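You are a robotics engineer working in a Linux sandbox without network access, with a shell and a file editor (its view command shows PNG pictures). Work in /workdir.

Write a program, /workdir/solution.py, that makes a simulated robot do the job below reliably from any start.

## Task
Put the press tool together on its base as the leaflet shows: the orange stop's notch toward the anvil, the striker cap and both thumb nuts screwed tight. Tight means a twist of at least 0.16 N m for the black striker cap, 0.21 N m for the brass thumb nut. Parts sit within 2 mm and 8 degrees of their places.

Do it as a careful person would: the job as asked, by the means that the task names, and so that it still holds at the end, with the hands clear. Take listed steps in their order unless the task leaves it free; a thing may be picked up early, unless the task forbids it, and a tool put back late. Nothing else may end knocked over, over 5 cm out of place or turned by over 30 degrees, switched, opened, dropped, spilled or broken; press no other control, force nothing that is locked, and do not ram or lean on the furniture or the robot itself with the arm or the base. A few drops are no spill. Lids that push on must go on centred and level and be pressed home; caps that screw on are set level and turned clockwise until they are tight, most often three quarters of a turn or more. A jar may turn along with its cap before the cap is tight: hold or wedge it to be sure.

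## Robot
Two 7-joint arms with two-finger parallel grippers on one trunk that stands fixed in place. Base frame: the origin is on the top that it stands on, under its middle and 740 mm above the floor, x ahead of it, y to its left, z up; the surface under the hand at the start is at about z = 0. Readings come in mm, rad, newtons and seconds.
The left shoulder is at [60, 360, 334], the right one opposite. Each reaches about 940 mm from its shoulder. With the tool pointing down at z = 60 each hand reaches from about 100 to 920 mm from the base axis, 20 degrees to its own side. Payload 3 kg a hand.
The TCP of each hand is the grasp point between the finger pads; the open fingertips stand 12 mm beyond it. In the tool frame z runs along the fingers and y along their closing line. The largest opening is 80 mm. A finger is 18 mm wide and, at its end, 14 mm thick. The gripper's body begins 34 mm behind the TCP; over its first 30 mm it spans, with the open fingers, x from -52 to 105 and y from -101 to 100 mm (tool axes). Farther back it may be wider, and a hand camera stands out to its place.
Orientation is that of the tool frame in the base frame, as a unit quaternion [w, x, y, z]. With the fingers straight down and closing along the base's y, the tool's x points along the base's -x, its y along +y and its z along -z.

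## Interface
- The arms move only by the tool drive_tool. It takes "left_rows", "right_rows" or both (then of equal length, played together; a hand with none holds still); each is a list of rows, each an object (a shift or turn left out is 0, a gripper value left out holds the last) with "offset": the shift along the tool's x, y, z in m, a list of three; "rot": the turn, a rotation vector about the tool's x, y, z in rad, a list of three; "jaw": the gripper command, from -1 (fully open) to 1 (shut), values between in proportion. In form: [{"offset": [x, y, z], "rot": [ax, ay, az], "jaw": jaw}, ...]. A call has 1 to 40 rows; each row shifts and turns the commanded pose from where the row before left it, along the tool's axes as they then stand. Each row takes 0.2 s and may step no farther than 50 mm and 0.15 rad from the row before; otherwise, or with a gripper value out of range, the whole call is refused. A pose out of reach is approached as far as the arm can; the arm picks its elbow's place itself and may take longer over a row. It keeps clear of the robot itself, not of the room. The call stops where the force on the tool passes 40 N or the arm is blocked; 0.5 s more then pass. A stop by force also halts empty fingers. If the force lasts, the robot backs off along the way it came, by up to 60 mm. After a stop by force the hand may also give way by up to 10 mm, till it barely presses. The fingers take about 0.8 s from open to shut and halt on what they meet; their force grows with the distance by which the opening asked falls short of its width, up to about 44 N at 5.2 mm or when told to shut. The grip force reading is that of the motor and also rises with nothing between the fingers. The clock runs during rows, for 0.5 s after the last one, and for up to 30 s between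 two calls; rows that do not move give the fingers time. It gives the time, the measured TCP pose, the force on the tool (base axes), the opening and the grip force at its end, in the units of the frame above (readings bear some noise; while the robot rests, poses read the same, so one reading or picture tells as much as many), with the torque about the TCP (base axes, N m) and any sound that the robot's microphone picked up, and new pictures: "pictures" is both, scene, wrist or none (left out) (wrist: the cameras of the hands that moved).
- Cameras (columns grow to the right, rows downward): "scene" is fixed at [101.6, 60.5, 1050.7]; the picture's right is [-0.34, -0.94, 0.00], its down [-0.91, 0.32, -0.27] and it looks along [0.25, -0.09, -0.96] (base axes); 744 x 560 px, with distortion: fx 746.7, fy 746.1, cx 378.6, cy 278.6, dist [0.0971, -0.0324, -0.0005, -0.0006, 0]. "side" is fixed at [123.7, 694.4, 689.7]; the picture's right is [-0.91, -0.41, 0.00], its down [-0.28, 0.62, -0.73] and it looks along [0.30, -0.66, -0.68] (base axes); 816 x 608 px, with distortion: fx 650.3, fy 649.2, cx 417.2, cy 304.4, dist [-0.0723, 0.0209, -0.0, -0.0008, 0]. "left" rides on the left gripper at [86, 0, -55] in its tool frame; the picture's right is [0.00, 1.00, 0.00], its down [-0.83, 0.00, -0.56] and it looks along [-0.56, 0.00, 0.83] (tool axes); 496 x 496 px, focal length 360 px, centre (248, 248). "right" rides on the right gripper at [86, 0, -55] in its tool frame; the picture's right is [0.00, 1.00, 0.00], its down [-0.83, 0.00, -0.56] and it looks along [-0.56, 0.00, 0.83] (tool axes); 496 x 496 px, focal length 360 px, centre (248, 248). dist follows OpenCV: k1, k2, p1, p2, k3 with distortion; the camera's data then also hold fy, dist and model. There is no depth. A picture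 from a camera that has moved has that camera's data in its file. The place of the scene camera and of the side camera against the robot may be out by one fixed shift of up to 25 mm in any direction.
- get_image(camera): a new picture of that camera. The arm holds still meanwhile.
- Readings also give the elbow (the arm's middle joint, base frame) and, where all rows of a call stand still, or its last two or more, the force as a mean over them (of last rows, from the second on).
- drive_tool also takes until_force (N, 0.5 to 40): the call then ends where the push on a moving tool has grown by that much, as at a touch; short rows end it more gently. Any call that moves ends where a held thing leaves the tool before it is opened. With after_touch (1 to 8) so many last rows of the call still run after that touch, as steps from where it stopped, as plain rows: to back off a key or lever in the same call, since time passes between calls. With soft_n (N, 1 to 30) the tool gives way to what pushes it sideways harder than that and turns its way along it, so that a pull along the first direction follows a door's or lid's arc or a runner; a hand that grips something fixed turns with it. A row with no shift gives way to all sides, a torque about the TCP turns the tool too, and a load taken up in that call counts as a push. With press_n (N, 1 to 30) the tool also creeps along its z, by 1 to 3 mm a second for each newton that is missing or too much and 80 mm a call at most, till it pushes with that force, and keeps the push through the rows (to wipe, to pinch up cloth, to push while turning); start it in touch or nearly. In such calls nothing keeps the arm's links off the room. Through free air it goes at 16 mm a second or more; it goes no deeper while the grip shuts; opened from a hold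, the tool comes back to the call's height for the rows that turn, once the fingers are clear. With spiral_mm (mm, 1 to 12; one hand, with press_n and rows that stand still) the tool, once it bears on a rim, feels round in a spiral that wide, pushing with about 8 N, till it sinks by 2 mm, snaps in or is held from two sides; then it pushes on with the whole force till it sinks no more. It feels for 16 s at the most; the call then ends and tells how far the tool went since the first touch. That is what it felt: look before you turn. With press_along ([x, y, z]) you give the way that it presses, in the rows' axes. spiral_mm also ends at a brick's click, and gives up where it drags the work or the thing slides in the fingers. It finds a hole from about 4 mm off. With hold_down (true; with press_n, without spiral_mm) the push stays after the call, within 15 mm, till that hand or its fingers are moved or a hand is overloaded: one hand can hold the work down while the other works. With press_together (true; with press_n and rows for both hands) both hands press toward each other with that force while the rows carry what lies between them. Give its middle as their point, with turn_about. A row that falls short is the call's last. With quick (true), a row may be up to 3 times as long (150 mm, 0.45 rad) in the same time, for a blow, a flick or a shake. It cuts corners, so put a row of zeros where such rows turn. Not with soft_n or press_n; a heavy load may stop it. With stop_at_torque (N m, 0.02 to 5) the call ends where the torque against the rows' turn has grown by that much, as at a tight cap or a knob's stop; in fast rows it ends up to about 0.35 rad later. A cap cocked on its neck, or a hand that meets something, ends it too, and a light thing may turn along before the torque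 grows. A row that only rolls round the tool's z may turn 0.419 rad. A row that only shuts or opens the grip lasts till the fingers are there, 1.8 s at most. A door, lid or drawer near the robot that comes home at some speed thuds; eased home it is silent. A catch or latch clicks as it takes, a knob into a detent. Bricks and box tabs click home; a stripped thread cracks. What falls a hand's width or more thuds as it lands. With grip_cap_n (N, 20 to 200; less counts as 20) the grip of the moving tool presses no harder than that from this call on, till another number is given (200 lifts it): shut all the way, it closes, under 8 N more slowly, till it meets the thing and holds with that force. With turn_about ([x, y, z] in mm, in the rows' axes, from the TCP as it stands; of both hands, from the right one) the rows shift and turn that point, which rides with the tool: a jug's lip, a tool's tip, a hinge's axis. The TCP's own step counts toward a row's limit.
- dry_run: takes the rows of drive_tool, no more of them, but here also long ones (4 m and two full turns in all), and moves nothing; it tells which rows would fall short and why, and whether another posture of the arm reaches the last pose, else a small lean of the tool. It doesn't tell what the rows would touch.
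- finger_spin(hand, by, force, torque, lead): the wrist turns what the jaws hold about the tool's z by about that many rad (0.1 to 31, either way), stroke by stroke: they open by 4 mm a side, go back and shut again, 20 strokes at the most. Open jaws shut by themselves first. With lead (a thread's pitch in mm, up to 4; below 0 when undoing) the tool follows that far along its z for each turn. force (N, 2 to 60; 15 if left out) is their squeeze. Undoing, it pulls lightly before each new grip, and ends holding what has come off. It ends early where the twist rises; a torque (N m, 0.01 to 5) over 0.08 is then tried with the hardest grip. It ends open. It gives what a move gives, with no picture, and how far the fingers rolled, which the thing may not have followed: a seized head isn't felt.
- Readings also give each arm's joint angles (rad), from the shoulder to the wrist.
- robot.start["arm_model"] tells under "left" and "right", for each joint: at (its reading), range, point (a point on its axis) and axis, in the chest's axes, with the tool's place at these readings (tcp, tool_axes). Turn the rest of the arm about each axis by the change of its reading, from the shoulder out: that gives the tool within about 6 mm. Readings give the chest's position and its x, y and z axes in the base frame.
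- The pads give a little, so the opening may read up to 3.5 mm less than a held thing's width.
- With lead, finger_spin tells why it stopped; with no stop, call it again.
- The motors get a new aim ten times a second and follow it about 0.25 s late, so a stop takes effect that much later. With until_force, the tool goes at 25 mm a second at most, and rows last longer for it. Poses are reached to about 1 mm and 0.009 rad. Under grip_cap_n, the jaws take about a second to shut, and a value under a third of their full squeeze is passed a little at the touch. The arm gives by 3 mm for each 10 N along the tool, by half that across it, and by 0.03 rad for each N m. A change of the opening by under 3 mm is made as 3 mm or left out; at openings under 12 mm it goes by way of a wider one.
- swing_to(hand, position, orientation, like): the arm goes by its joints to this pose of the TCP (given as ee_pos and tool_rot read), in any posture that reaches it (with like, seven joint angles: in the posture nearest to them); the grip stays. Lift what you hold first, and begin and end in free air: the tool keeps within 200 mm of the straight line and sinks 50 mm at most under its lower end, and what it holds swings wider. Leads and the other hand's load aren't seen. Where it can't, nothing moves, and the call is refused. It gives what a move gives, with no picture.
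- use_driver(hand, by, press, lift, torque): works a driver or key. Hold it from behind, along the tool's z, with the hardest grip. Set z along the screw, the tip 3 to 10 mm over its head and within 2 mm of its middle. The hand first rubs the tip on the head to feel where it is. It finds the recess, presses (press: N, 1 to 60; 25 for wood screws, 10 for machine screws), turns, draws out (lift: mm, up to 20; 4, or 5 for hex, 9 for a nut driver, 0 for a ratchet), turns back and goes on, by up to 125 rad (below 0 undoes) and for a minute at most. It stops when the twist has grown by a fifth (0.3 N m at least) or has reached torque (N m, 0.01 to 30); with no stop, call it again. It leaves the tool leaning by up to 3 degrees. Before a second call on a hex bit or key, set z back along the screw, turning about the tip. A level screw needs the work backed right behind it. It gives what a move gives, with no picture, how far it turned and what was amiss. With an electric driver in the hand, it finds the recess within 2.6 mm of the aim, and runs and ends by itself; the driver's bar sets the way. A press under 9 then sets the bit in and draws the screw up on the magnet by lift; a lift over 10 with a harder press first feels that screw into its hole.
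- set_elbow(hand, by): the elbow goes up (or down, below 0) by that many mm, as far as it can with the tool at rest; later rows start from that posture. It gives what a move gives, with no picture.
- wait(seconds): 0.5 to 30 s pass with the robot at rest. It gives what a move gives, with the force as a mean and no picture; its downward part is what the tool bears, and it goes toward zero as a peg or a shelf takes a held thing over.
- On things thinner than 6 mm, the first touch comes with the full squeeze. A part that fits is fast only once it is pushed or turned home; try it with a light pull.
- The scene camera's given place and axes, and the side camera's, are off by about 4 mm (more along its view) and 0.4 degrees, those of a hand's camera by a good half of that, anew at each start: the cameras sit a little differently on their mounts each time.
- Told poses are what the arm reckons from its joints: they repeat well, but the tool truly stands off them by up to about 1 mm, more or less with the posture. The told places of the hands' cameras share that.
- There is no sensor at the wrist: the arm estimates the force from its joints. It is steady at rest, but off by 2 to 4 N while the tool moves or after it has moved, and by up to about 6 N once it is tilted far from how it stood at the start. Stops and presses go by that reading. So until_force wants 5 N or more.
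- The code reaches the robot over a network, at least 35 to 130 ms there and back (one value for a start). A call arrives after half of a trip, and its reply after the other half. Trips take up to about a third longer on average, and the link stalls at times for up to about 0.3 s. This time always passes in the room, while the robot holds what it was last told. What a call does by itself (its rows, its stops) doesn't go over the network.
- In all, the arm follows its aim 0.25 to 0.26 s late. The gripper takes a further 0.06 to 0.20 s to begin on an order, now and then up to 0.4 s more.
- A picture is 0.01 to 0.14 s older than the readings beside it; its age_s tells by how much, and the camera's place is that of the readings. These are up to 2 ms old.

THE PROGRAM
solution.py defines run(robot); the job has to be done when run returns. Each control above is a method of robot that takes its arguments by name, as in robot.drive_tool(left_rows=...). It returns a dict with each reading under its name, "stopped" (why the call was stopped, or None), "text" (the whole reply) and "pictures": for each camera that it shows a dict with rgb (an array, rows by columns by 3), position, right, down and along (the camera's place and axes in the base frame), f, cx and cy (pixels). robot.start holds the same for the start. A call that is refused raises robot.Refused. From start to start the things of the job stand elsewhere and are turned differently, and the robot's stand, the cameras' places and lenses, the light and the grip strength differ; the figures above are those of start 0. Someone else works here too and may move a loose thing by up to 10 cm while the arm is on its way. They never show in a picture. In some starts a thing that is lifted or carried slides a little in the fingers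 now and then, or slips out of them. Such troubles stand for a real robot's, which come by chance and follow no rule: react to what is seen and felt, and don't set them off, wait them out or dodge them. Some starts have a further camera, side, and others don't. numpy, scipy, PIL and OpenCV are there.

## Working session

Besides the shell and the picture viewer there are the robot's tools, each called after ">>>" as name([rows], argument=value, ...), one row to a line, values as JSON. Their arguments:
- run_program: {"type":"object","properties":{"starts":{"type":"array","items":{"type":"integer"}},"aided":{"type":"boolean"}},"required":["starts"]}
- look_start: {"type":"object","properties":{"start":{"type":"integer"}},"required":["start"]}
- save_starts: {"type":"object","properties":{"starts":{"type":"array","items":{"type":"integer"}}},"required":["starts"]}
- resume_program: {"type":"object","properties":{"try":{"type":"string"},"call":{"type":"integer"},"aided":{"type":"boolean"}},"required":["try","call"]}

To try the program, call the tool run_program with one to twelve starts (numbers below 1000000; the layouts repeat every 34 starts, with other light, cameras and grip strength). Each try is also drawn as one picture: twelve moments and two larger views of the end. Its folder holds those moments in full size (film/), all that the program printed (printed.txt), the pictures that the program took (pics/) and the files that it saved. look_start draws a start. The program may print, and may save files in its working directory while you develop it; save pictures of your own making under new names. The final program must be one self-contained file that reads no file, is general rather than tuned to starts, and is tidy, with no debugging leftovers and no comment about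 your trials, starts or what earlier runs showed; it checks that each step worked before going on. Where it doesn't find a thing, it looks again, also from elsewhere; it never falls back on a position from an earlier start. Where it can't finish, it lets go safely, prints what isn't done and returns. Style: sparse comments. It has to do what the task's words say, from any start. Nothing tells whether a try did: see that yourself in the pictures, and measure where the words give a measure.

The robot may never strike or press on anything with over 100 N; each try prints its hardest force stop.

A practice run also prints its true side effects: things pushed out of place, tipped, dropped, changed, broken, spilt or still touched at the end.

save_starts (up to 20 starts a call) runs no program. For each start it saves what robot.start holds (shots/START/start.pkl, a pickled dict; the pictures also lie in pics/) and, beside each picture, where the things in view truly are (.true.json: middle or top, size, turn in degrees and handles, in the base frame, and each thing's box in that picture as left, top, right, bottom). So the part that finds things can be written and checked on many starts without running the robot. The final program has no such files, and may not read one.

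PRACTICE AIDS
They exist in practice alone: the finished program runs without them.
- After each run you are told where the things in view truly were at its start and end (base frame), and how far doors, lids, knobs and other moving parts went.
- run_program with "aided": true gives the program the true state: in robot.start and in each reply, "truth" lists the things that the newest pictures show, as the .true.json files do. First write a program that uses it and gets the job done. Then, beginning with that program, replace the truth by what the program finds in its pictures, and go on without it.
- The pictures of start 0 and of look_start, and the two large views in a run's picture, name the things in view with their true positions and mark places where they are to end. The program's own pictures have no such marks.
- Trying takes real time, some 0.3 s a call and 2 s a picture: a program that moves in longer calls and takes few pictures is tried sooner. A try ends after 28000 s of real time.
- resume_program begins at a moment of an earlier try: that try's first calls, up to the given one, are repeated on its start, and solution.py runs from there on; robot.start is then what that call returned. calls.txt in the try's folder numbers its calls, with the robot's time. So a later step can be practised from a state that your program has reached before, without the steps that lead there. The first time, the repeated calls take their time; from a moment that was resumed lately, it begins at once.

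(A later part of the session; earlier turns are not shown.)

View /workdir/view/sheet0.png

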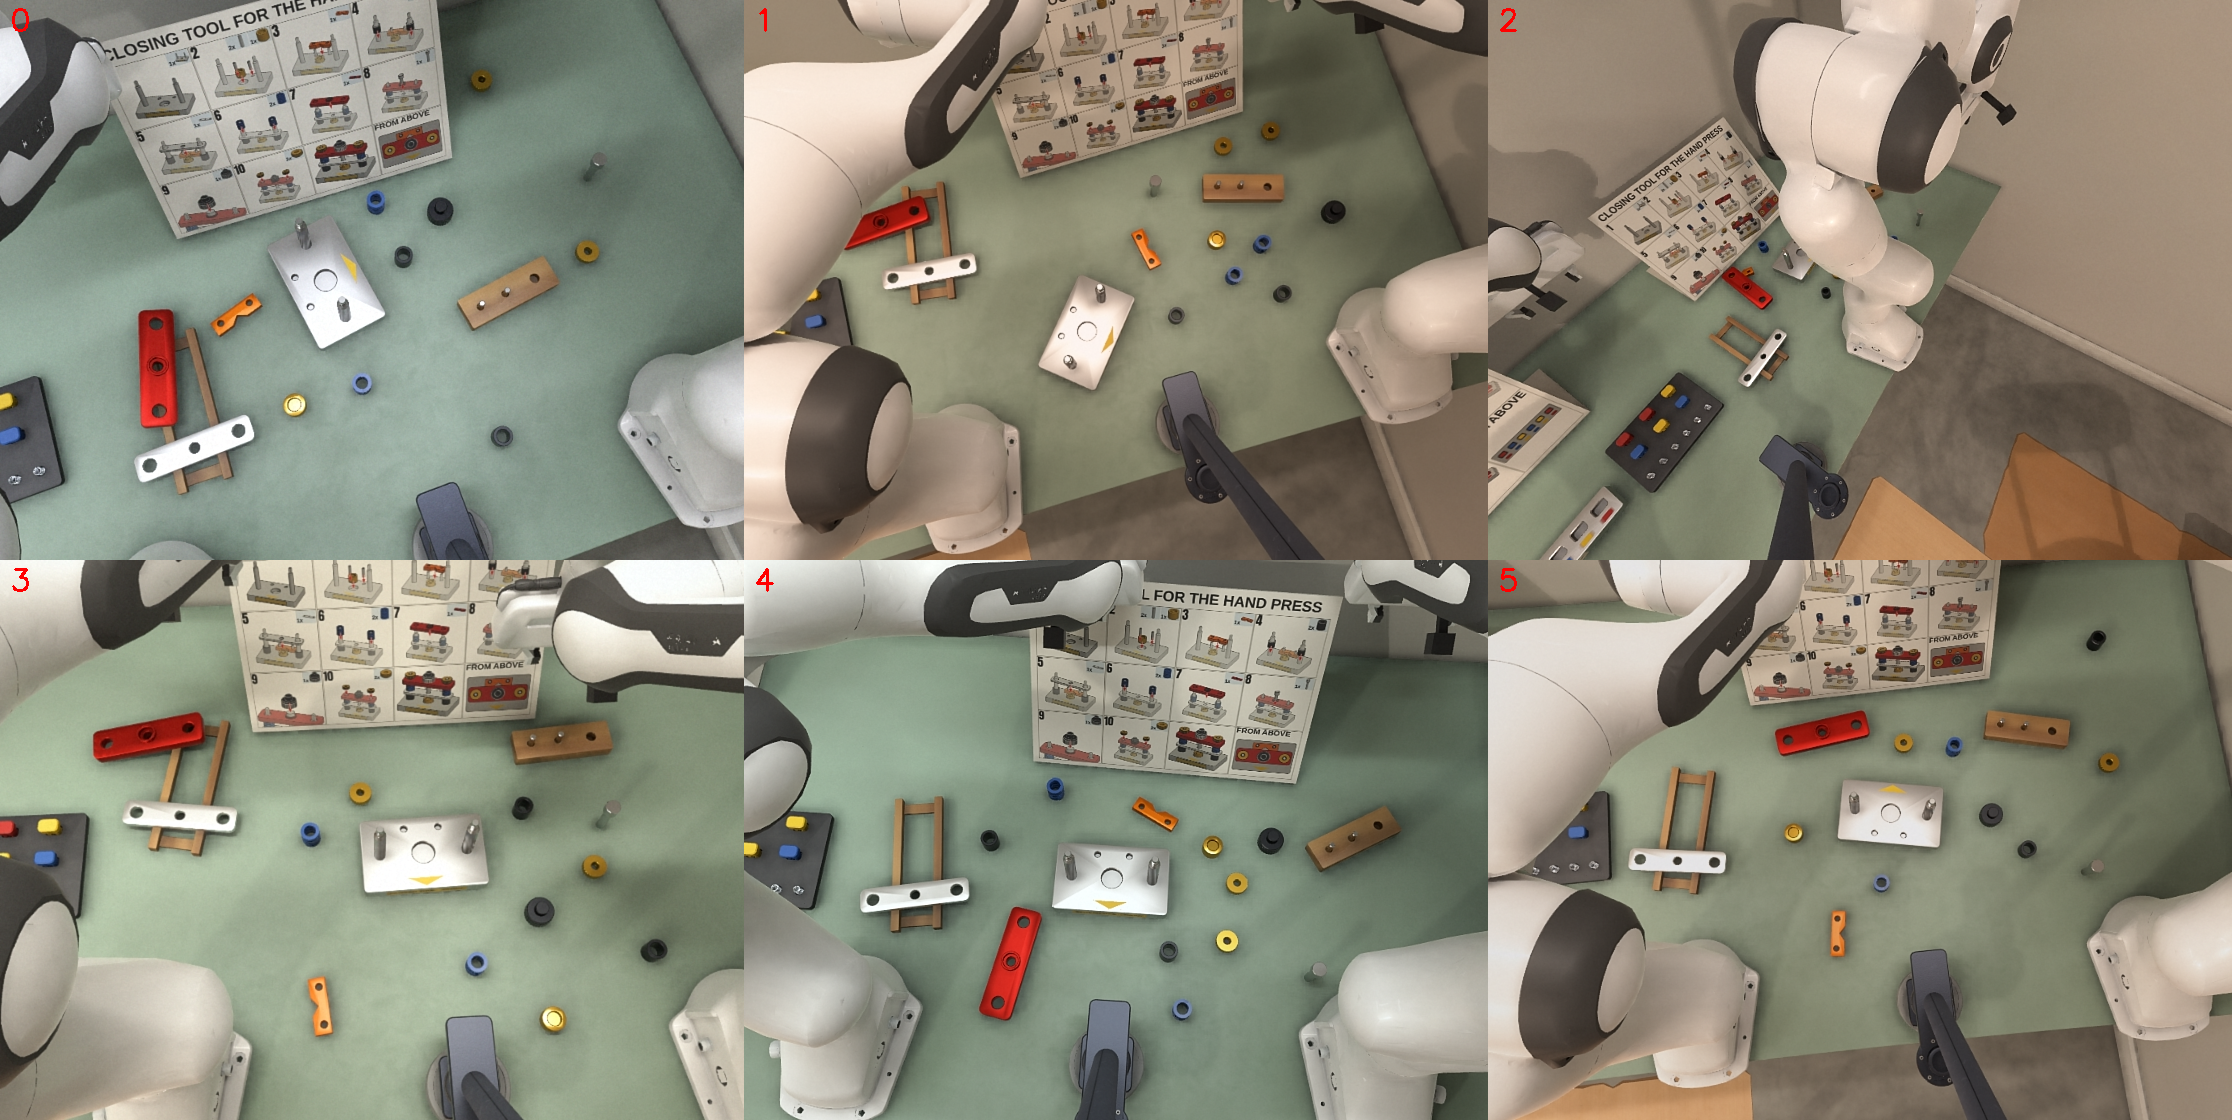

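View /workdir/view/sheet12.png

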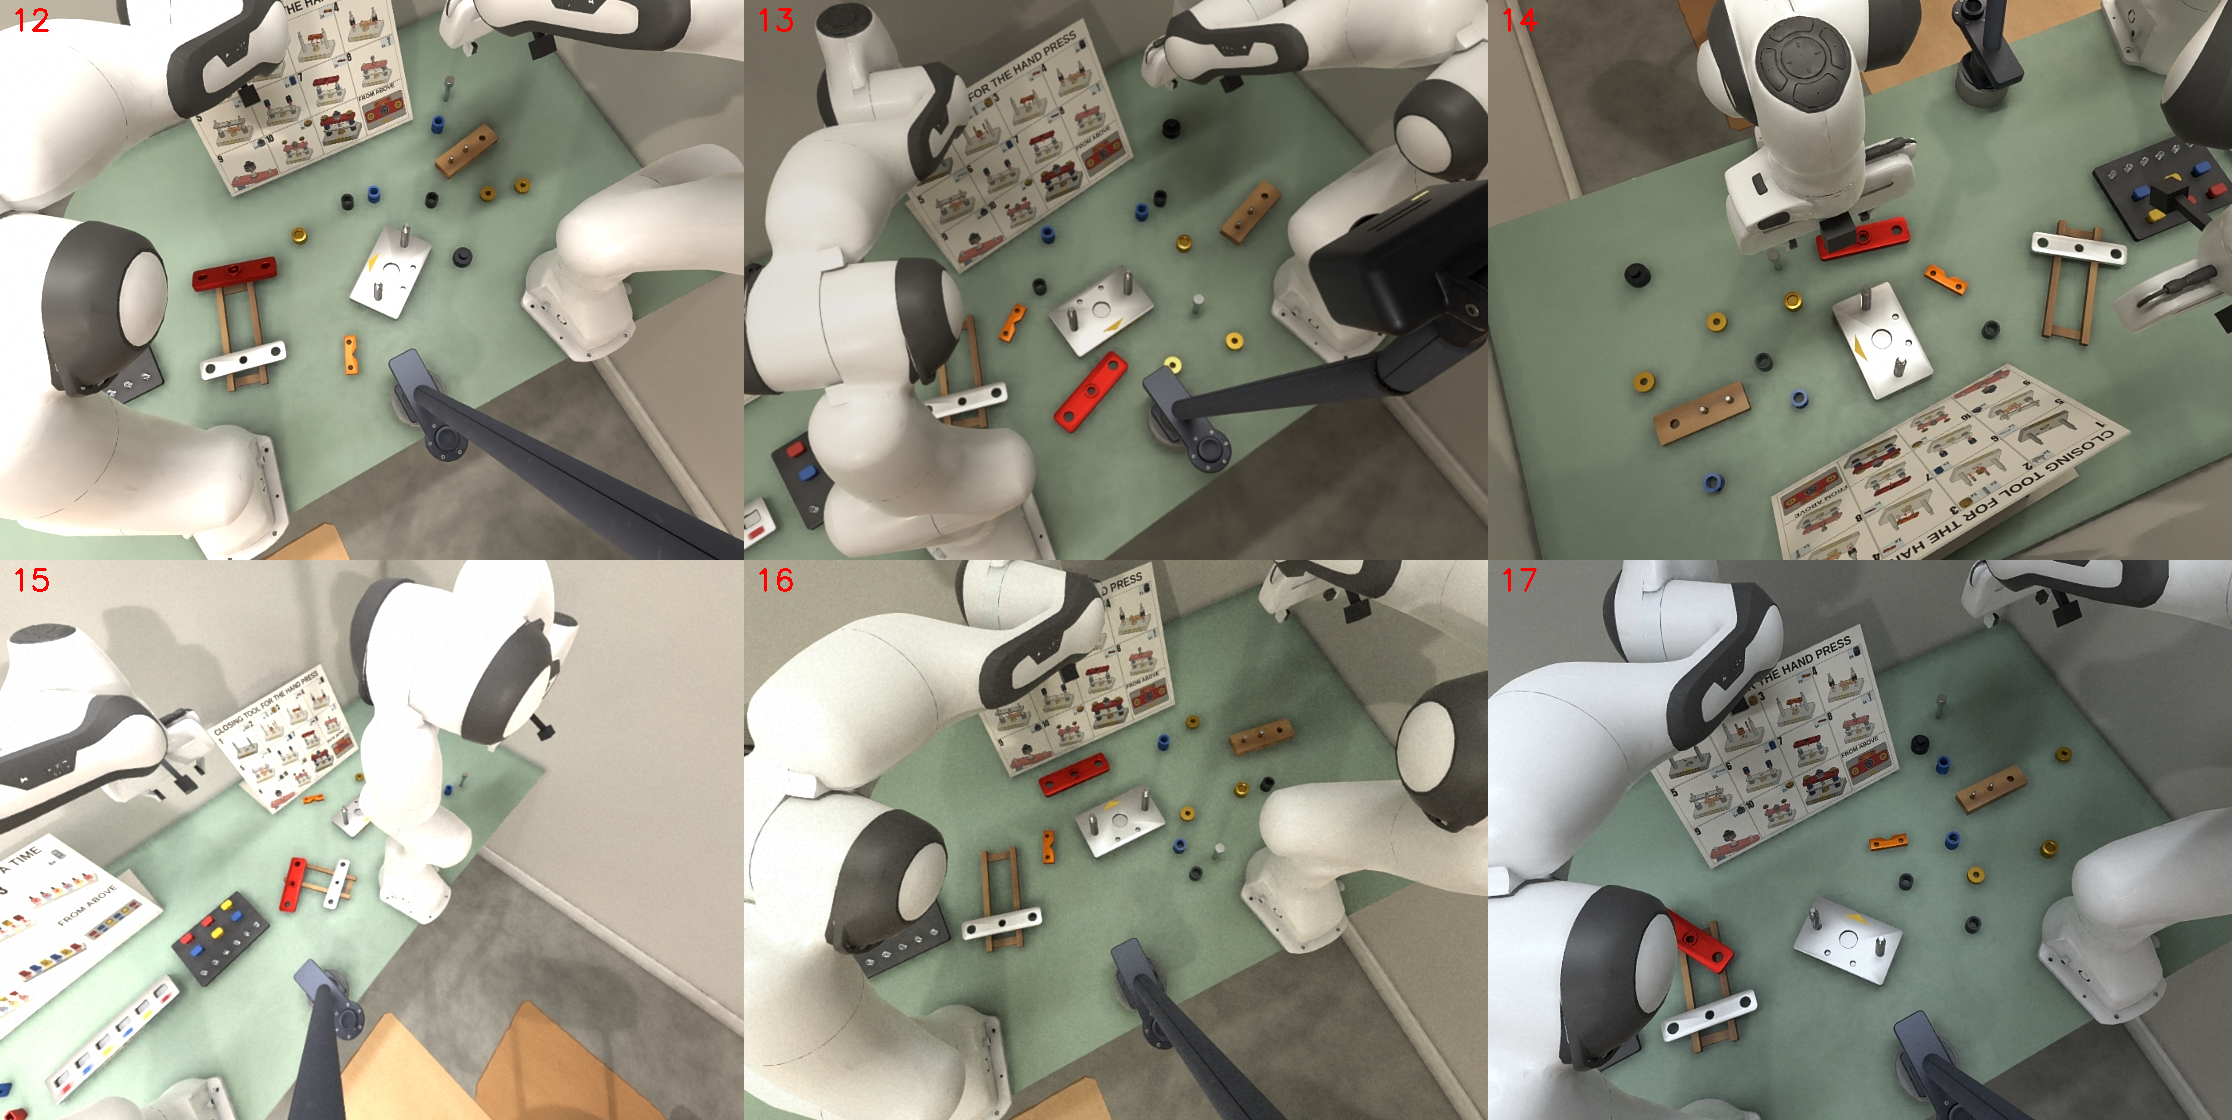

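```bash
cd /workdir; cat > dev/truth.py <<'E'
import json, glob, numpy as np
def things(s):
    out=[]
    for f in sorted(glob.glob(f'/workdir/shots/{s}/pics/*.true.json')):
        for t in json.load(open(f))['things']:
            if not any(o['name']==t['name'] and o['centre']==t['centre'] for o in out): out.append(t)
    return out
if __name__=='__main__':
    from collections import defaultdict
    by=defaultdict(list)
    for s in range(34):
        T=things(s)
        for t in T: by[t['name']].append((s,t))
        print(s,len(T),end='; ')
    print()
    for n,l in by.items():
        c=np.array([t['centre'] for s,t in l])
        print(n,len(l),c.min(0),c.max(0),{tuple(t['size']) for s,t in l},'tilts',[(s,t['tilt'],t['foot_top_z']) for s,t in l if t['tilt']], set(k for s,t in l for k in t))
    for n in ['press tool base','press tool leaflet','red top plate','silver stripper plate']:
        print(n,[(s,*map(int,t['centre']),int(t['yaw'])) for s,t in by[n]])
E
python3 dev/truth.py
```

```text
0 16; 1 16; 2 16; 3 16; 4 16; 5 16; 6 16; 7 16; 8 16; 9 16; 10 16; 11 16; 12 16; 13 16; 14 16; 15 16; 16 16; 17 16; 18 16; 19 16; 20 16; 21 16; 22 16; 23 16; 24 16; 25 16; 26 16; 27 16; 28 16; 29 16; 30 16; 31 16; 32 16; 33 16; 
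press tool base 34 [ 154. -446.   61.] [405. 120.  61.] {(170.0, 104.0, 122.0)} tilts [] {'foot_top_z', 'tilt', 'name', 'size', 'yaw', 'box', 'centre'}
brass anvil 34 [  73. -632.   11.] [481. 192.  11.] {(30.0, 30.0, 22.0)} tilts [] {'foot_top_z', 'tilt', 'name', 'size', 'yaw', 'centre'}
steel dowel 68 [ 236. -736.   23.] [ 469. -138.   23.] {(8.0, 8.0, 34.0)} tilts [] {'foot_top_z', 'tilt', 'name', 'size', 'yaw', 'centre'}
orange back stop 34 [  80. -378.    6.] [481. 439.   6.] {(72.0, 22.0, 12.0)} tilts [] {'foot_top_z', 'tilt', 'name', 'size', 'yaw', 'box', 'centre'}
black stop collar 68 [ 103. -806.   13.] [578. 202.  13.] {(26.0, 26.0, 26.0)} tilts [] {'foot_top_z', 'tilt', 'name', 'size', 'yaw', 'box', 'centre'}
blue die spring 68 [  80. -760.   16.] [502. 185.  16.] {(26.0, 26.0, 32.0)} tilts [] {'foot_top_z', 'tilt', 'name', 'size', 'yaw', 'centre'}
silver stripper plate 34 [ 167. -212.   18.] [393. 383.  18.] {(156.0, 36.0, 8.0)} tilts [] {'foot_top_z', 'tilt', 'name', 'size', 'yaw', 'box', 'centre'}
red top plate 34 [ 100. -330.   10.] [507. 443.  24.] {(160.0, 46.0, 20.0)} tilts [(0, 17, [3.0, 44.0]), (1, 7, [0.0, 40.0]), (2, 6, [0.0, 35.0]), (3, 7, [0.0, 40.0]), (6, 24, [0.0, 37.0]), (8, 12, [-1.0, 46.0]), (11, 9, [0.0, 45.0]), (12, 27, [0.0, 38.0]), (15, 10, [0.0, 47.0]), (18, 8, [0.0, 35.0]), (19, 5, [0.0, 36.0]), (20, 20, [0.0, 34.0]), (22, 19, [0.0, 34.0]), (24, 7, [0.0, 41.0]), (28, 8, [0.0, 41.0]), (29, 6, [0.0, 38.0]), (30, 7, [0.0, 39.0])] {'foot_top_z', 'tilt', 'name', 'size', 'yaw', 'box', 'centre'}
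steel punch 34 [  69. -778.   34.] [584. -61.  34.] {(20.0, 20.0, 67.0)} tilts [] {'foot_top_z', 'tilt', 'name', 'size', 'yaw', 'box', 'centre'}
black striker cap 34 [   7. -724.   16.] [587.  72.  16.] {(38.0, 38.0, 32.0)} tilts [] {'foot_top_z', 'tilt', 'name', 'size', 'yaw', 'box', 'centre'}
brass thumb nut 67 [  57. -875.    8.] [606. 138.   8.] {(32.0, 32.0, 16.0)} tilts [] {'foot_top_z', 'tilt', 'name', 'size', 'yaw', 'box', 'centre'}
press tool leaflet 25 [ 550. -152.  133.] [627.  90. 133.] {(420.0, 193.0, 265.0)} tilts [] {'foot_top_z', 'tilt', 'name', 'size', 'yaw', 'box', 'centre'}
yellow flat plunger 2 [368.  37.  21.] [368.  37.  21.] {(26.0, 18.0, 28.0)} tilts [] {'foot_top_z', 'tilt', 'name', 'size', 'yaw', 'centre'}
wooden pin block 7 [ 279. -695.   10.] [ 469. -184.   10.] {(140.0, 46.0, 20.0)} tilts [] {'foot_top_z', 'tilt', 'name', 'size', 'yaw', 'centre'}
wooden plate rest 1 [413. -38.   7.] [413. -38.   7.] {(72.0, 210.0, 14.0)} tilts [] {'foot_top_z', 'tilt', 'name', 'size', 'yaw', 'box', 'centre'}
press tool base [(0, 385, 40, 61, 9), (1, 187, 117, 61, -39), (2, 352, -446, 61, -84), (3, 306, 30, 61, -89), (4, 265, 12, 61, -90), (5, 306, 27, 61, 79), (6, 293, -200, 61, 179), (7, 341, 59, 61, 152), (8, 209, 119, 61, -128), (9, 358, 26, 61, -99), (10, 327, 118, 61, 74), (11, 338, -436, 61, -88), (12, 236, -72, 61, 127), (13, 241, -4, 61, -89), (14, 384, -373, 61, 2), (15, 315, -438, 61, -90), (16, 317, -113, 61, 91), (17, 241, 18, 61, 39), (18, 405, 120, 61, 110), (19, 242, -62, 61, 109), (20, 298, 13, 61, -162), (21, 154, -134, 61, -45), (22, 201, 104, 61, -180), (23, 344, 88, 61, 95), (24, 192, 18, 61, -55), (25, 402, -140, 61, -2), (26, 327, 81, 61, -100), (27, 366, 98, 61, 97), (28, 340, 107, 61, 148), (29, 341, -65, 61, -125), (30, 310, -248, 61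, -73), (31, 169, 65, 61, -179), (32, 340, -19, 61, 8), (33, 371, -122, 61, 178)]
press tool leaflet [(0, 609, 7, 133, -92), (1, 590, -47, 133, -88), (4, 550, -61, 133, -91), (5, 626, 41, 133, -89), (6, 616, 7, 133, -94), (7, 599, 55, 133, -99), (9, 619, -17, 133, -90), (10, 624, 21, 133, -88), (12, 625, -73, 133, -92), (13, 566, -29, 133, -86), (16, 622, -150, 133, -89), (17, 594, -21, 133, -87), (19, 627, -82, 133, -90), (20, 616, -6, 133, -86), (21, 597, -144, 133, -91), (22, 598, 67, 133, -90), (23, 607, 71, 133, -91), (24, 612, -76, 133, -94), (25, 624, -118, 133, -91), (27, 556, -61, 133, -87), (28, 567, 64, 133, -93), (29, 577, -84, 133, -91), (30, 575, -152, 133, -89), (31, 582, 90, 133, -85), (33, 623, -26, 133, -88)]
red top plate [(0, 346, 291, 24, -12), (1, 463, 405, 20, -87), (2, 410, -269, 18, 174), (3, 506, 415, 20, 96), (4, 133, 148, 10, -11), (5, 462, 129, 10, 98), (6, 408, 282, 19, 158), (7, 382, 294, 24, 70), (8, 429, 333, 23, 167), (9, 438, 223, 24, -68), (10, 423, 314, 10, -94), (11, 413, -176, 23, -168), (12, 375, 199, 19, -106), (13, 127, 93, 10, 106), (14, 205, -330, 10, 81), (15, 283, -123, 23, -56), (16, 465, -72, 10, -90), (17, 371, 261, 24, -150), (18, 507, 443, 17, 34), (19, 379, 107, 18, -79), (20, 413, 274, 17, 101), (21, 378, 124, 24, 67), (22, 417, 367, 17, -179), (23, 142, 172, 10, -157), (24, 495, 312, 20, 82), (25, 346, 68, 10, -113), (26, 404, 395, 10, 163), (27, 100, 160, 10, 74), (28, 433, 330, 21, 172), (29, 292, 213, 19, -125), (30, 364, -5, 19, -73), (31, 389, 277, 10, 116), (32, 371, 178, 24, 136), (33, 158, 96, 10, 102)]
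silver stripper plate [(0, 226, 273, 18, -89), (1, 358, 346, 18, -94), (2, 237, -140, 18, -88), (3, 379, 365, 18, -97), (4, 221, 298, 18, -79), (5, 261, 383, 18, -98), (6, 236, 267, 18, -99), (7, 234, 315, 18, -92), (8, 286, 317, 18, -63), (9, 283, 255, 18, -97), (10, 229, 374, 18, -80), (11, 240, -187, 18, -95), (12, 211, 251, 18, -103), (13, 236, 290, 18, -110), (14, 369, -5, 18, -123), (15, 190, -212, 18, -62), (16, 224, 193, 18, -105), (17, 237, 278, 18, -99), (18, 378, 350, 18, -84), (19, 215, 150, 18, -65), (20, 228, 263, 18, -89), (21, 278, 180, 18, -99), (22, 298, 300, 18, -84), (23, 294, 297, 18, -76), (24, 393, 256, 18, -91), (25, 169, 146, 18, -103), (26, 257, 307, 18, -83), (27, 230, 257, 18, -76), (28, 248, 366, 18, -107), (29, 167, 165, 18, -104), (30, 270, 61, 18, -81), (31, 206, 227, 18, -86), (32, 237, 208, 18, -86), (33, 351, 258, 18, -75)]
```

>>> look_start(start=4)

```text
time: 0.0
left_ee_pos: [552.4, 92.5, 269.2]
left_tool_rot: [0.0, 0.0, 1.0, 0.0]
left_ft_force: [0.0, 0.0, 0.0]
left_torque: [0.0, 0.0, 0.0]
left_finger_gap: 80.0
left_grip_force: 0.1
left_joint angles: [0.361, 0.106, 0.14, 2.107, -0.017, 0.929, 0.511]
left_elbow: [163.0, 309.0, 639.9]
right_ee_pos: [573.0, -359.8, 268.4]
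right_tool_rot: [-0.001, -0.001, 1.0, -0.001]
right_ft_force: [0.0, 0.0, 0.0]
right_torque: [0.0, 0.0, 0.0]
right_finger_gap: 80.0
right_grip_force: 0.0
right_joint angles: [0.033, -0.026, -0.033, 2.274, -0.003, 0.894, 0.0]
right_elbow: [134.1, -360.1, 652.0]
chest position: [-0.1, 0.1, 334.0]
chest axes: [[1.0, 0.0, 0.0], [0.0, 1.0, 0.0], [0.0, 0.0, 1.0]]
pictures: runs/003_start4/pics/000_scene.png, runs/003_start4/pics/000_right.png, runs/003_start4/pics/000_left.png, runs/003_start4/pics/000_side.png
```

View /workdir/runs/003_start4/pics/000_side.png

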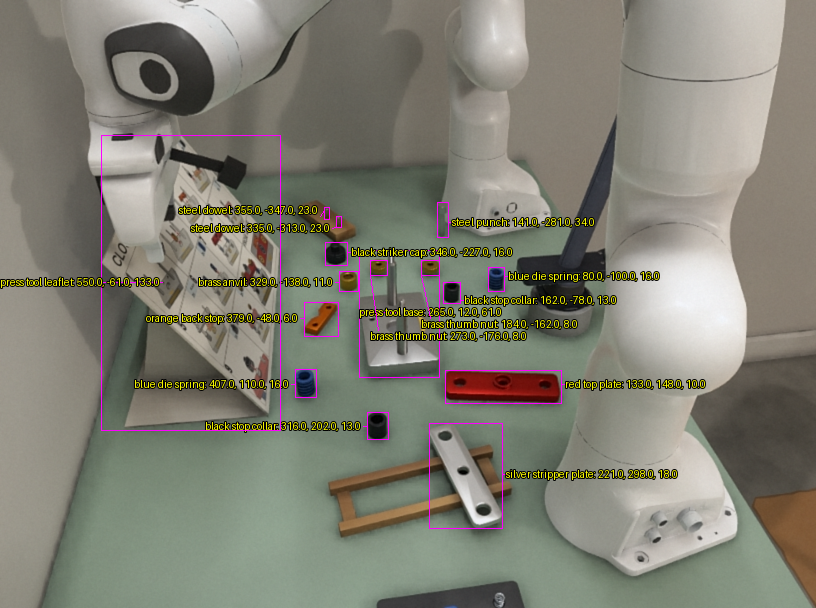

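```bash
cd /workdir; cat > dev/map.py <<'E'
import sys; sys.path.insert(0,'dev')
from truth import *
import cv2, pickle
col={'base':(120,120,120),'anvil':(0,200,255),'dowel':(200,200,0),'stop':(0,120,255),'collar':(0,0,0),'spring':(255,0,0),'plate':(0,0,255),'punch':(255,0,255),'cap':(0,100,0),'nut':(0,150,180),'leaflet':(180,180,255)}
ims=[]
for s in range(34):
    im=np.full((230,400,3),255,np.uint8)
    def P(x,y): return (int((560-y)*.27),int((760-x)*.27))
    for y in (360,-360): cv2.circle(im,P(60,y),int(90*.27),(200,200,200),-1); cv2.circle(im,P(60,y),int(850*.27),(220,220,220),1)
    cv2.circle(im,P(0,0),10,(200,200,200),-1)
    for t in things(s):
        k=t['name'].split()[-1]
        x,y,_=t['centre'];a=np.radians(t['yaw']);L,W,_=t['size']
        u=np.array([np.cos(a),np.sin(a)]);v=np.array([-u[1],u[0]])
        pts=[P(*(np.array([x,y])+u*i*L/2+v*j*W/2)) for i,j in((1,1),(1,-1),(-1,-1),(-1,1))]
        cv2.fillPoly(im,[np.array(pts)],col.get(k,(100,200,100)))
    cv2.putText(im,str(s),(5,20),0,.6,(0,0,255),2); cv2.rectangle(im,(0,0),(399,229),(0,0,0))
    ims.append(im)
ims.append(ims[0]*0)
cv2.imwrite('view/map.png',np.vstack([np.hstack(ims[i:i+5]) for i in range(0,35,5)]))
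E
python3 dev/map.py
```

```text
(no output)
```

View /workdir/view/map.png

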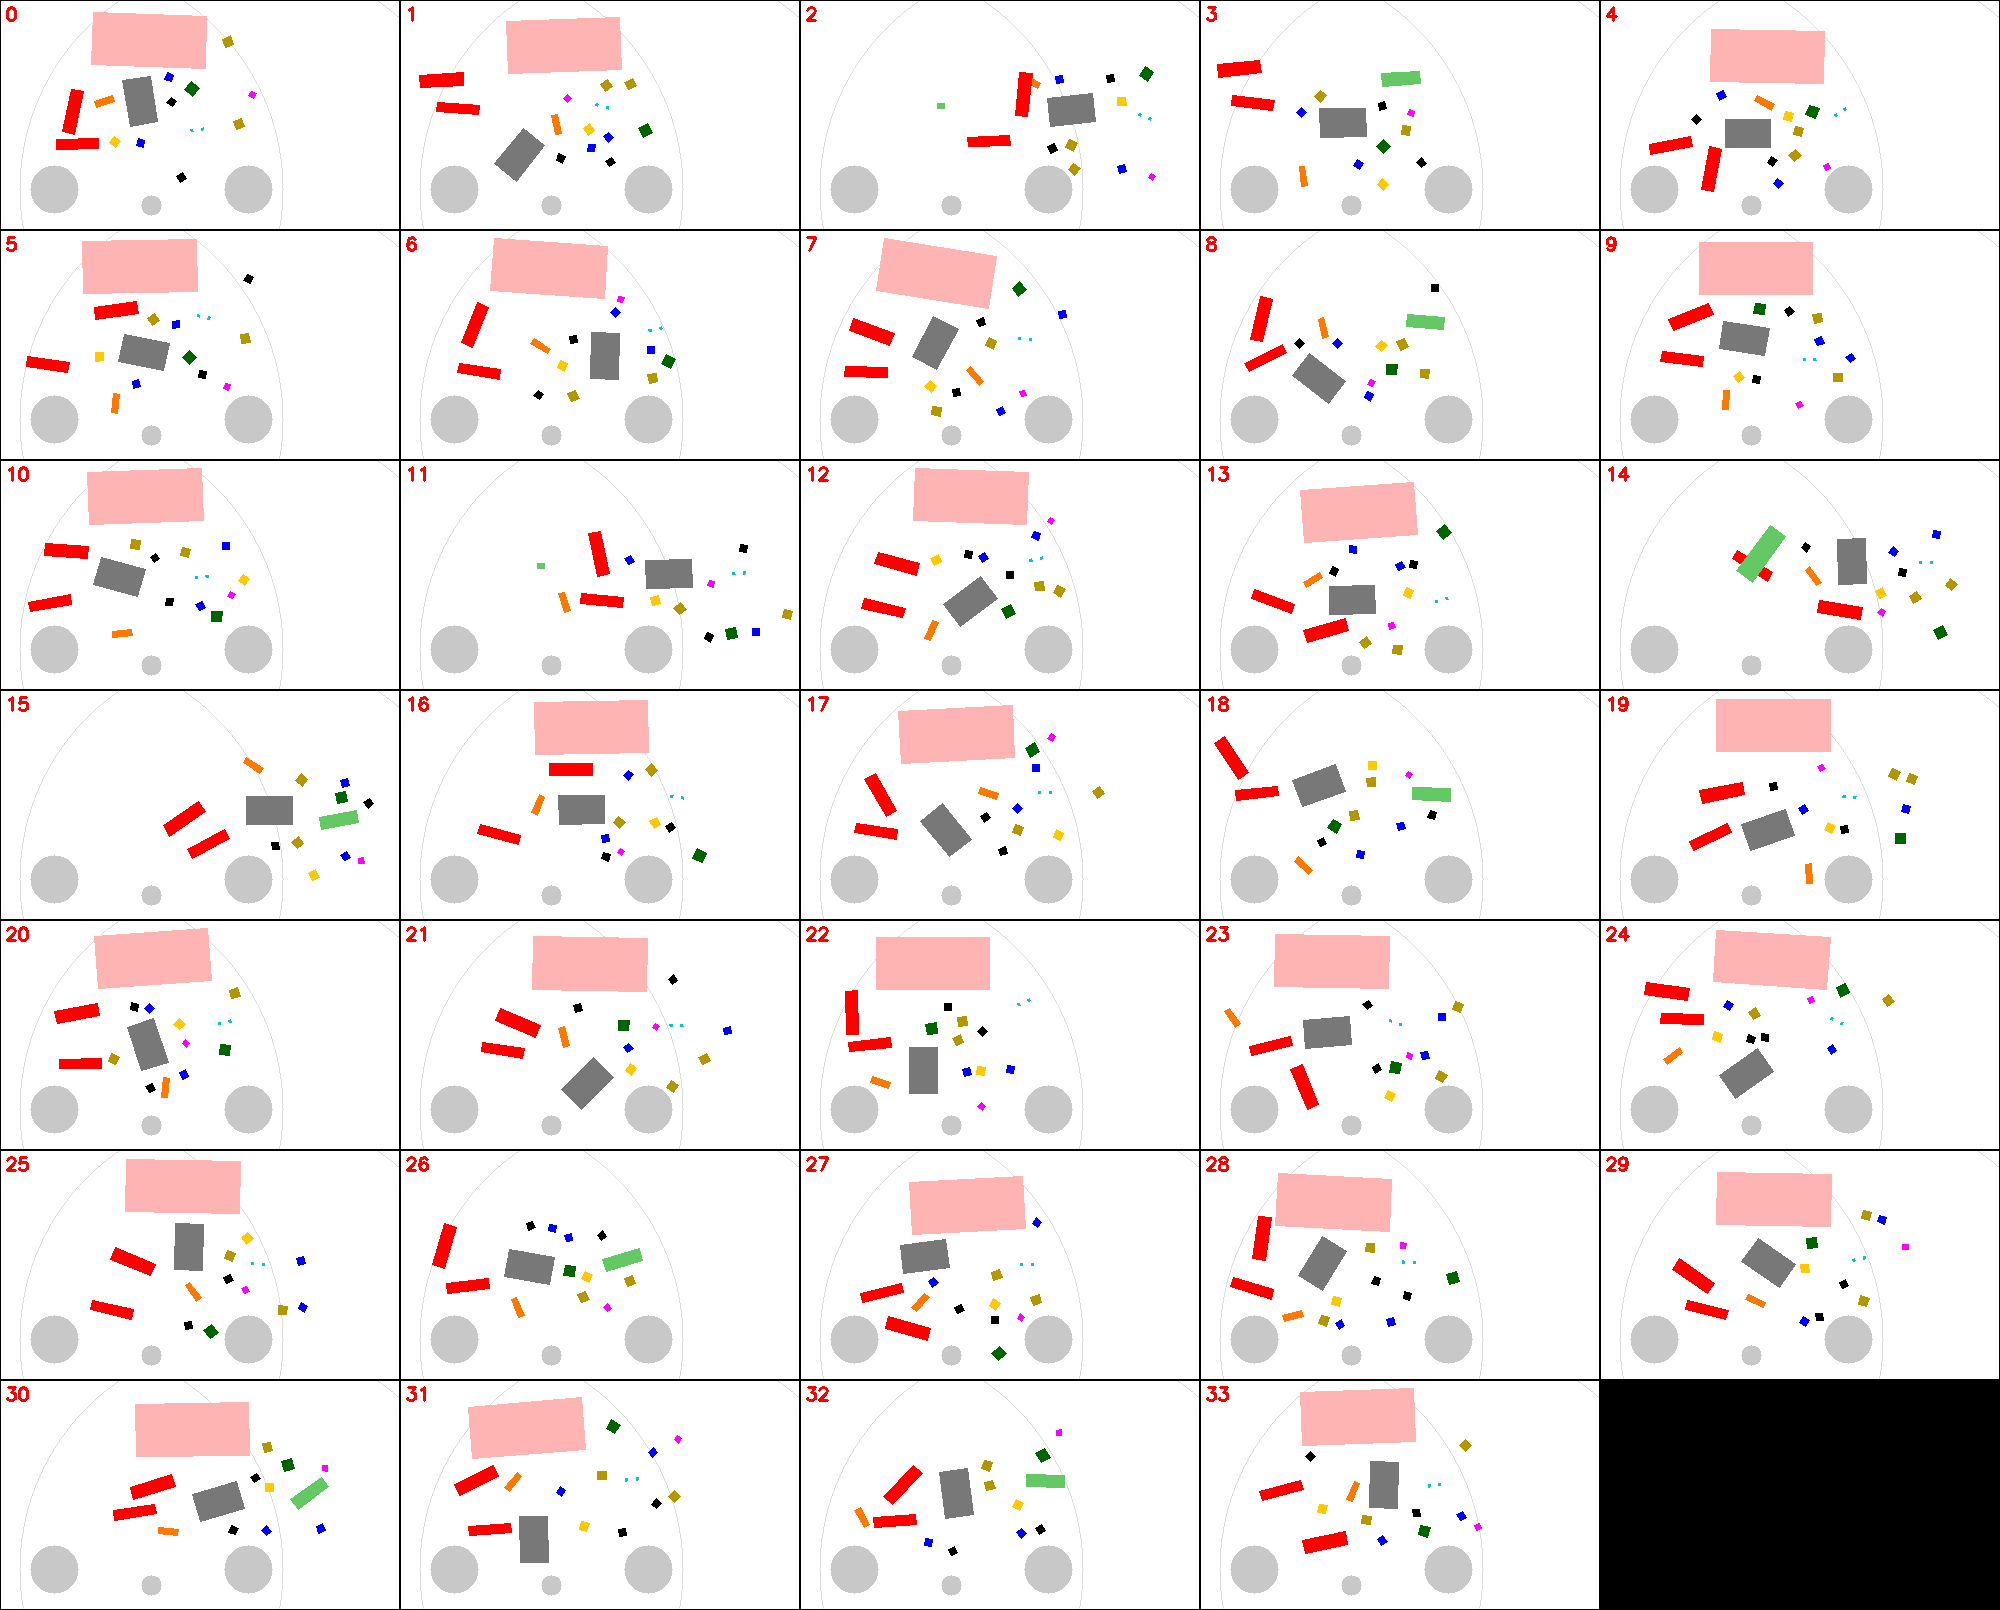

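```bash
cd /workdir; cat > dev/base0.py <<'E'
import numpy as np, pickle, os, sys
from scipy.spatial.transform import Rotation as Rot
def quat2R(q): return Rot.from_quat([q[1],q[2],q[3],q[0]]).as_matrix()
def R2quat(R):
    q=Rot.from_matrix(R).as_quat(); return [float(q[3]),float(q[0]),float(q[1]),float(q[2])]
def down(yaw,pitch=0,roll=0):
    return Rot.from_euler('z',yaw).as_matrix()@np.diag([-1.,1,-1])@Rot.from_euler('y',pitch).as_matrix()@Rot.from_euler('x',roll).as_matrix()
class Ex:
    def __init__(s,robot):
        s.r=robot; s.last=robot.start; s.log=[]
    def pose(s,h): return np.array(s.last[h+'_ee_pos']),quat2R(s.last[h+'_tool_rot'])
    def move(s,h,p,R,jaw=None,step=40,**kw):
        p0,R0=s.pose(h); p=np.array(p,float)
        rv=Rot.from_matrix(R0.T@R).as_rotvec()
        n=int(max(1,np.ceil(np.linalg.norm(p-p0)/step),np.ceil(np.linalg.norm(rv)/.14)))
        rows=[];Rc=R0
        for i in range(n):
            row={'offset':list(Rc.T@(p-p0)/n/1000),'rot':list(rv/n)}
            if jaw is not None: row['jaw']=jaw
            rows.append(row); Rc=Rc@Rot.from_rotvec(rv/n).as_matrix()
        s.last=s.r.drive_tool(**{h+'_rows':rows},**kw)
        print('move',h,np.round(p,1),'->',s.last[h+'_ee_pos'],s.last['stopped'],s.last[h+'_ft_force'],s.last[h+'_joint angles'],s.last['time'])
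        return s.last
    def swing(s,h,p,R,**kw):
        try:
            s.last=s.r.swing_to(hand=h,position=[float(v) for v in p],orientation=R2quat(R),**kw)
            print('swing',h,np.round(p,1),'->',s.last[h+'_ee_pos'],s.last['stopped'],s.last[h+'_joint angles'],s.last['time'])
        except s.r.Refused as e: print('refused',e)
    def pic(s,c):
        r=s.r.get_image(camera=c); s.log.append((c,r,s.last)); return r
    def save(s): pickle.dump(s.log,open('log.pkl','wb'))
E
cat dev/base0.py > solution.py; cat >> solution.py <<'E'
def run(robot):
    print(os.getcwd(), sys.version, os.path.exists('/workdir/dev/base0.py'), os.cpu_count())
    e=Ex(robot)
    h='left'
    cam=np.array([86,0,-55.])
    R=down(0,-0.5)
    print(R, R@np.array([-.56,0,.83]))
    for y in (70,-60,-190):
        for (x,z) in ((350,290),(320,210)):
            if y==70 and z==290: e.move(h,(450,92,350),down(0))
            e.move(h,np.array([x,y,z])-R@cam,R)
            r=e.pic(h)
    print(r['text']); print(r.keys())
    e.pic('side'); e.pic('scene')
    e.save()
E
```

```text
(no output)
```

>>> run_program(starts=[4], aided=true)

```text
start 4: the program ran to its end; ended at 10 s after 15 calls; force stops 0; side effects: none; picture: runs/004_start4/film.png
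truly, at the start (base frame, mm): press tool base middle [265.0, 12.0, 61.0], turned -90.0 degrees; brass anvil middle [329.0, -138.0, 11.0], turned 170.0 degrees; steel dowel middle [335.0, -313.0, 23.0], turned -60.0 degrees; steel dowel middle [355.0, -347.0, 23.0], turned -60.0 degrees; orange back stop middle [379.0, -48.0, 6.0], turned 61.0 degrees; black stop collar middle [316.0, 202.0, 13.0], turned 45.0 degrees; blue die spring middle [80.0, -100.0, 16.0], turned 139.0 degrees; black stop collar middle [162.0, -78.0, 13.0], turned 53.0 degrees; blue die spring middle [407.0, 110.0, 16.0], turned -154.0 degrees; silver stripper plate middle [221.0, 298.0, 18.0], turned -79.0 degrees; red top plate middle [133.0, 148.0, 10.0], turned -11.0 degrees; steel punch middle [141.0, -281.0, 34.0], turned -73.0 degrees; black striker cap middle [346.0, -227.0, 16.0], turned -111.0 degrees; brass thumb nut middle [184.0, -162.0, 8.0], turned -137.0 degrees; brass thumb nut middle [273.0, -176.0, 8.0], turned 167.0 degrees; press tool leaflet middle [550.0, -61.0, 133.0], turned -91.0 degrees
truly, at the end (base frame, mm): press tool base middle [265.0, 12.0, 61.0], turned -90.0 degrees; brass anvil middle [329.0, -138.0, 11.0], turned 170.0 degrees; steel dowel middle [335.0, -313.0, 23.0], turned -60.0 degrees; steel dowel middle [355.0, -347.0, 23.0], turned -60.0 degrees; orange back stop middle [379.0, -48.0, 6.0], turned 61.0 degrees; black stop collar middle [316.0, 202.0, 13.0], turned 45.0 degrees; blue die spring middle [80.0, -100.0, 16.0], turned 139.0 degrees; black stop collar middle [162.0, -78.0, 13.0], turned 53.0 degrees; blue die spring middle [407.0, 110.0, 16.0], turned -154.0 degrees; silver stripper plate middle [221.0, 298.0, 18.0], turned -79.0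 degrees; red top plate middle [133.0, 148.0, 10.0], turned -11.0 degrees; steel punch middle [141.0, -281.0, 34.0], turned -73.0 degrees; black striker cap middle [346.0, -227.0, 16.0], turned -111.0 degrees; brass thumb nut middle [184.0, -162.0, 8.0], turned -137.0 degrees; brass thumb nut middle [273.0, -176.0, 8.0], turned 167.0 degrees; press tool leaflet middle [550.0, -61.0, 133.0], turned -91.0 degrees
/workdir/runs/004_start4 3.13.15 (main, Aug  5 2026, 12:25:43) [GCC 15.3.0] True 2
[[-0.87758256  0.          0.47942554]
 [ 0.          1.          0.        ]
 [-0.47942554  0.         -0.87758256]] [ 0.88936943  0.         -0.45991522]
move left [450.  92. 350.] -> [449.8, 92.3, 349.7] None [-0.5, -0.2, -0.6] [0.405, -0.243, 0.187, 2.288, 0.049, 1.089, 0.564] 1.5
move left [451.8  70.  283. ] -> [451.3, 69.6, 283.7] None [-1.3, 0.9, 1.8] [0.246, -0.265, 0.426, 2.601, -0.482, 0.438, 1.086] 2.9
move left [421.8  70.  203. ] -> [422.1, 69.8, 202.1] None [-1.4, 0.6, 1.4] [0.056, -0.129, 0.599, 2.669, -0.934, 0.283, 1.529] 4.1
move left [451.8 -60.  283. ] -> [451.7, -60.9, 282.2] None [-1.7, 1.4, -1.0] [0.195, 0.042, 0.686, 2.253, -0.703, 0.649, 1.4] 5.6
move left [421.8 -60.  203. ] -> [422.1, -59.8, 203.3] None [-1.3, 0.6, 2.4] [0.251, 0.166, 0.649, 2.327, -1.004, 0.571, 1.716] 6.9
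move left [ 451.8 -190.   283. ] -> [451.6, -190.0, 282.4] None [-0.9, 0.7, 0.1] [0.428, 0.408, 0.682, 1.817, -0.888, 0.937, 1.562] 8.4
move left [ 421.8 -190.   203. ] -> [422.0, -189.7, 202.9] None [-2.8, -0.8, 1.4] [0.506, 0.482, 0.613, 1.908, -1.037, 0.843, 1.758] 9.7
taken
dict_keys(['stopped', 'text', 'taken', 'truth', 'pictures'])
```

```bash
cd /workdir; ls runs/004_start4 runs/004_start4/*/; cat runs/004_start4/calls.txt; cat > dev/mont.py <<'E'
import sys, cv2, numpy as np
out,cols,scale=sys.argv[1],int(sys.argv[2]),float(sys.argv[3])
rot='-r' in sys.argv
fs=[f for f in sys.argv[4:] if f!='-r']
ims=[]
for f in fs:
    im=cv2.imread(f)
    if rot: im=im[::-1,::-1].copy()
    im=cv2.resize(im,None,fx=scale,fy=scale,interpolation=cv2.INTER_CUBIC if scale>1 else cv2.INTER_AREA)
    cv2.putText(im,f.split('/')[-1][:-4],(5,16),0,.5,(0,0,255),1)
    ims.append(im)
H=max(i.shape[0] for i in ims);W=max(i.shape[1] for i in ims)
ims=[cv2.copyMakeBorder(i,0,H-i.shape[0],0,W-i.shape[1],0) for i in ims]
while len(ims)%cols: ims.append(ims[0]*0)
cv2.imwrite(out,np.vstack([np.hstack(ims[i:i+cols]) for i in range(0,len(ims),cols)]))
E
python3 dev/mont.py view/a.png 3 1.3 -r $(ls runs/004_start4/pics/*left.png | tail -6 | awk '{a[NR]=$0}END{print a[1],a[3],a[5],a[2],a[4],a[6]}')
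```

```text
runs/004_start4:
calls.txt
film
film.png
log.pkl
pics
printed.txt
solution.py

runs/004_start4/film/:
00_0s.png
01_0s.png
02_6s.png
03_6s.png
04_6s.png
05_6s.png
06_10s.png
07_10s.png
08_10s.png
09_10s.png
10_10s.png
11_10s.png

runs/004_start4/pics/:
000_left.json
000_left.png
000_right.json
000_right.png
000_scene.json
000_scene.png
000_side.json
000_side.png
003_left.json
003_left.png
005_left.json
005_left.png
008_left.json
008_left.png
010_left.json
010_left.png
012_left.json
012_left.png
014_left.json
014_left.png
015_side.json
015_side.png
016_scene.json
016_scene.png
1 1.5 s drive_tool
2 2.9 s drive_tool
3 2.9 s get_image
4 4.1 s drive_tool
5 4.2 s get_image
6 5.6 s drive_tool
7 5.7 s get_image
8 6.9 s drive_tool
9 7.0 s get_image
10 8.4 s drive_tool
11 8.4 s get_image
12 9.7 s drive_tool
13 9.7 s get_image
14 9.8 s get_image
15 9.9 s get_image
```

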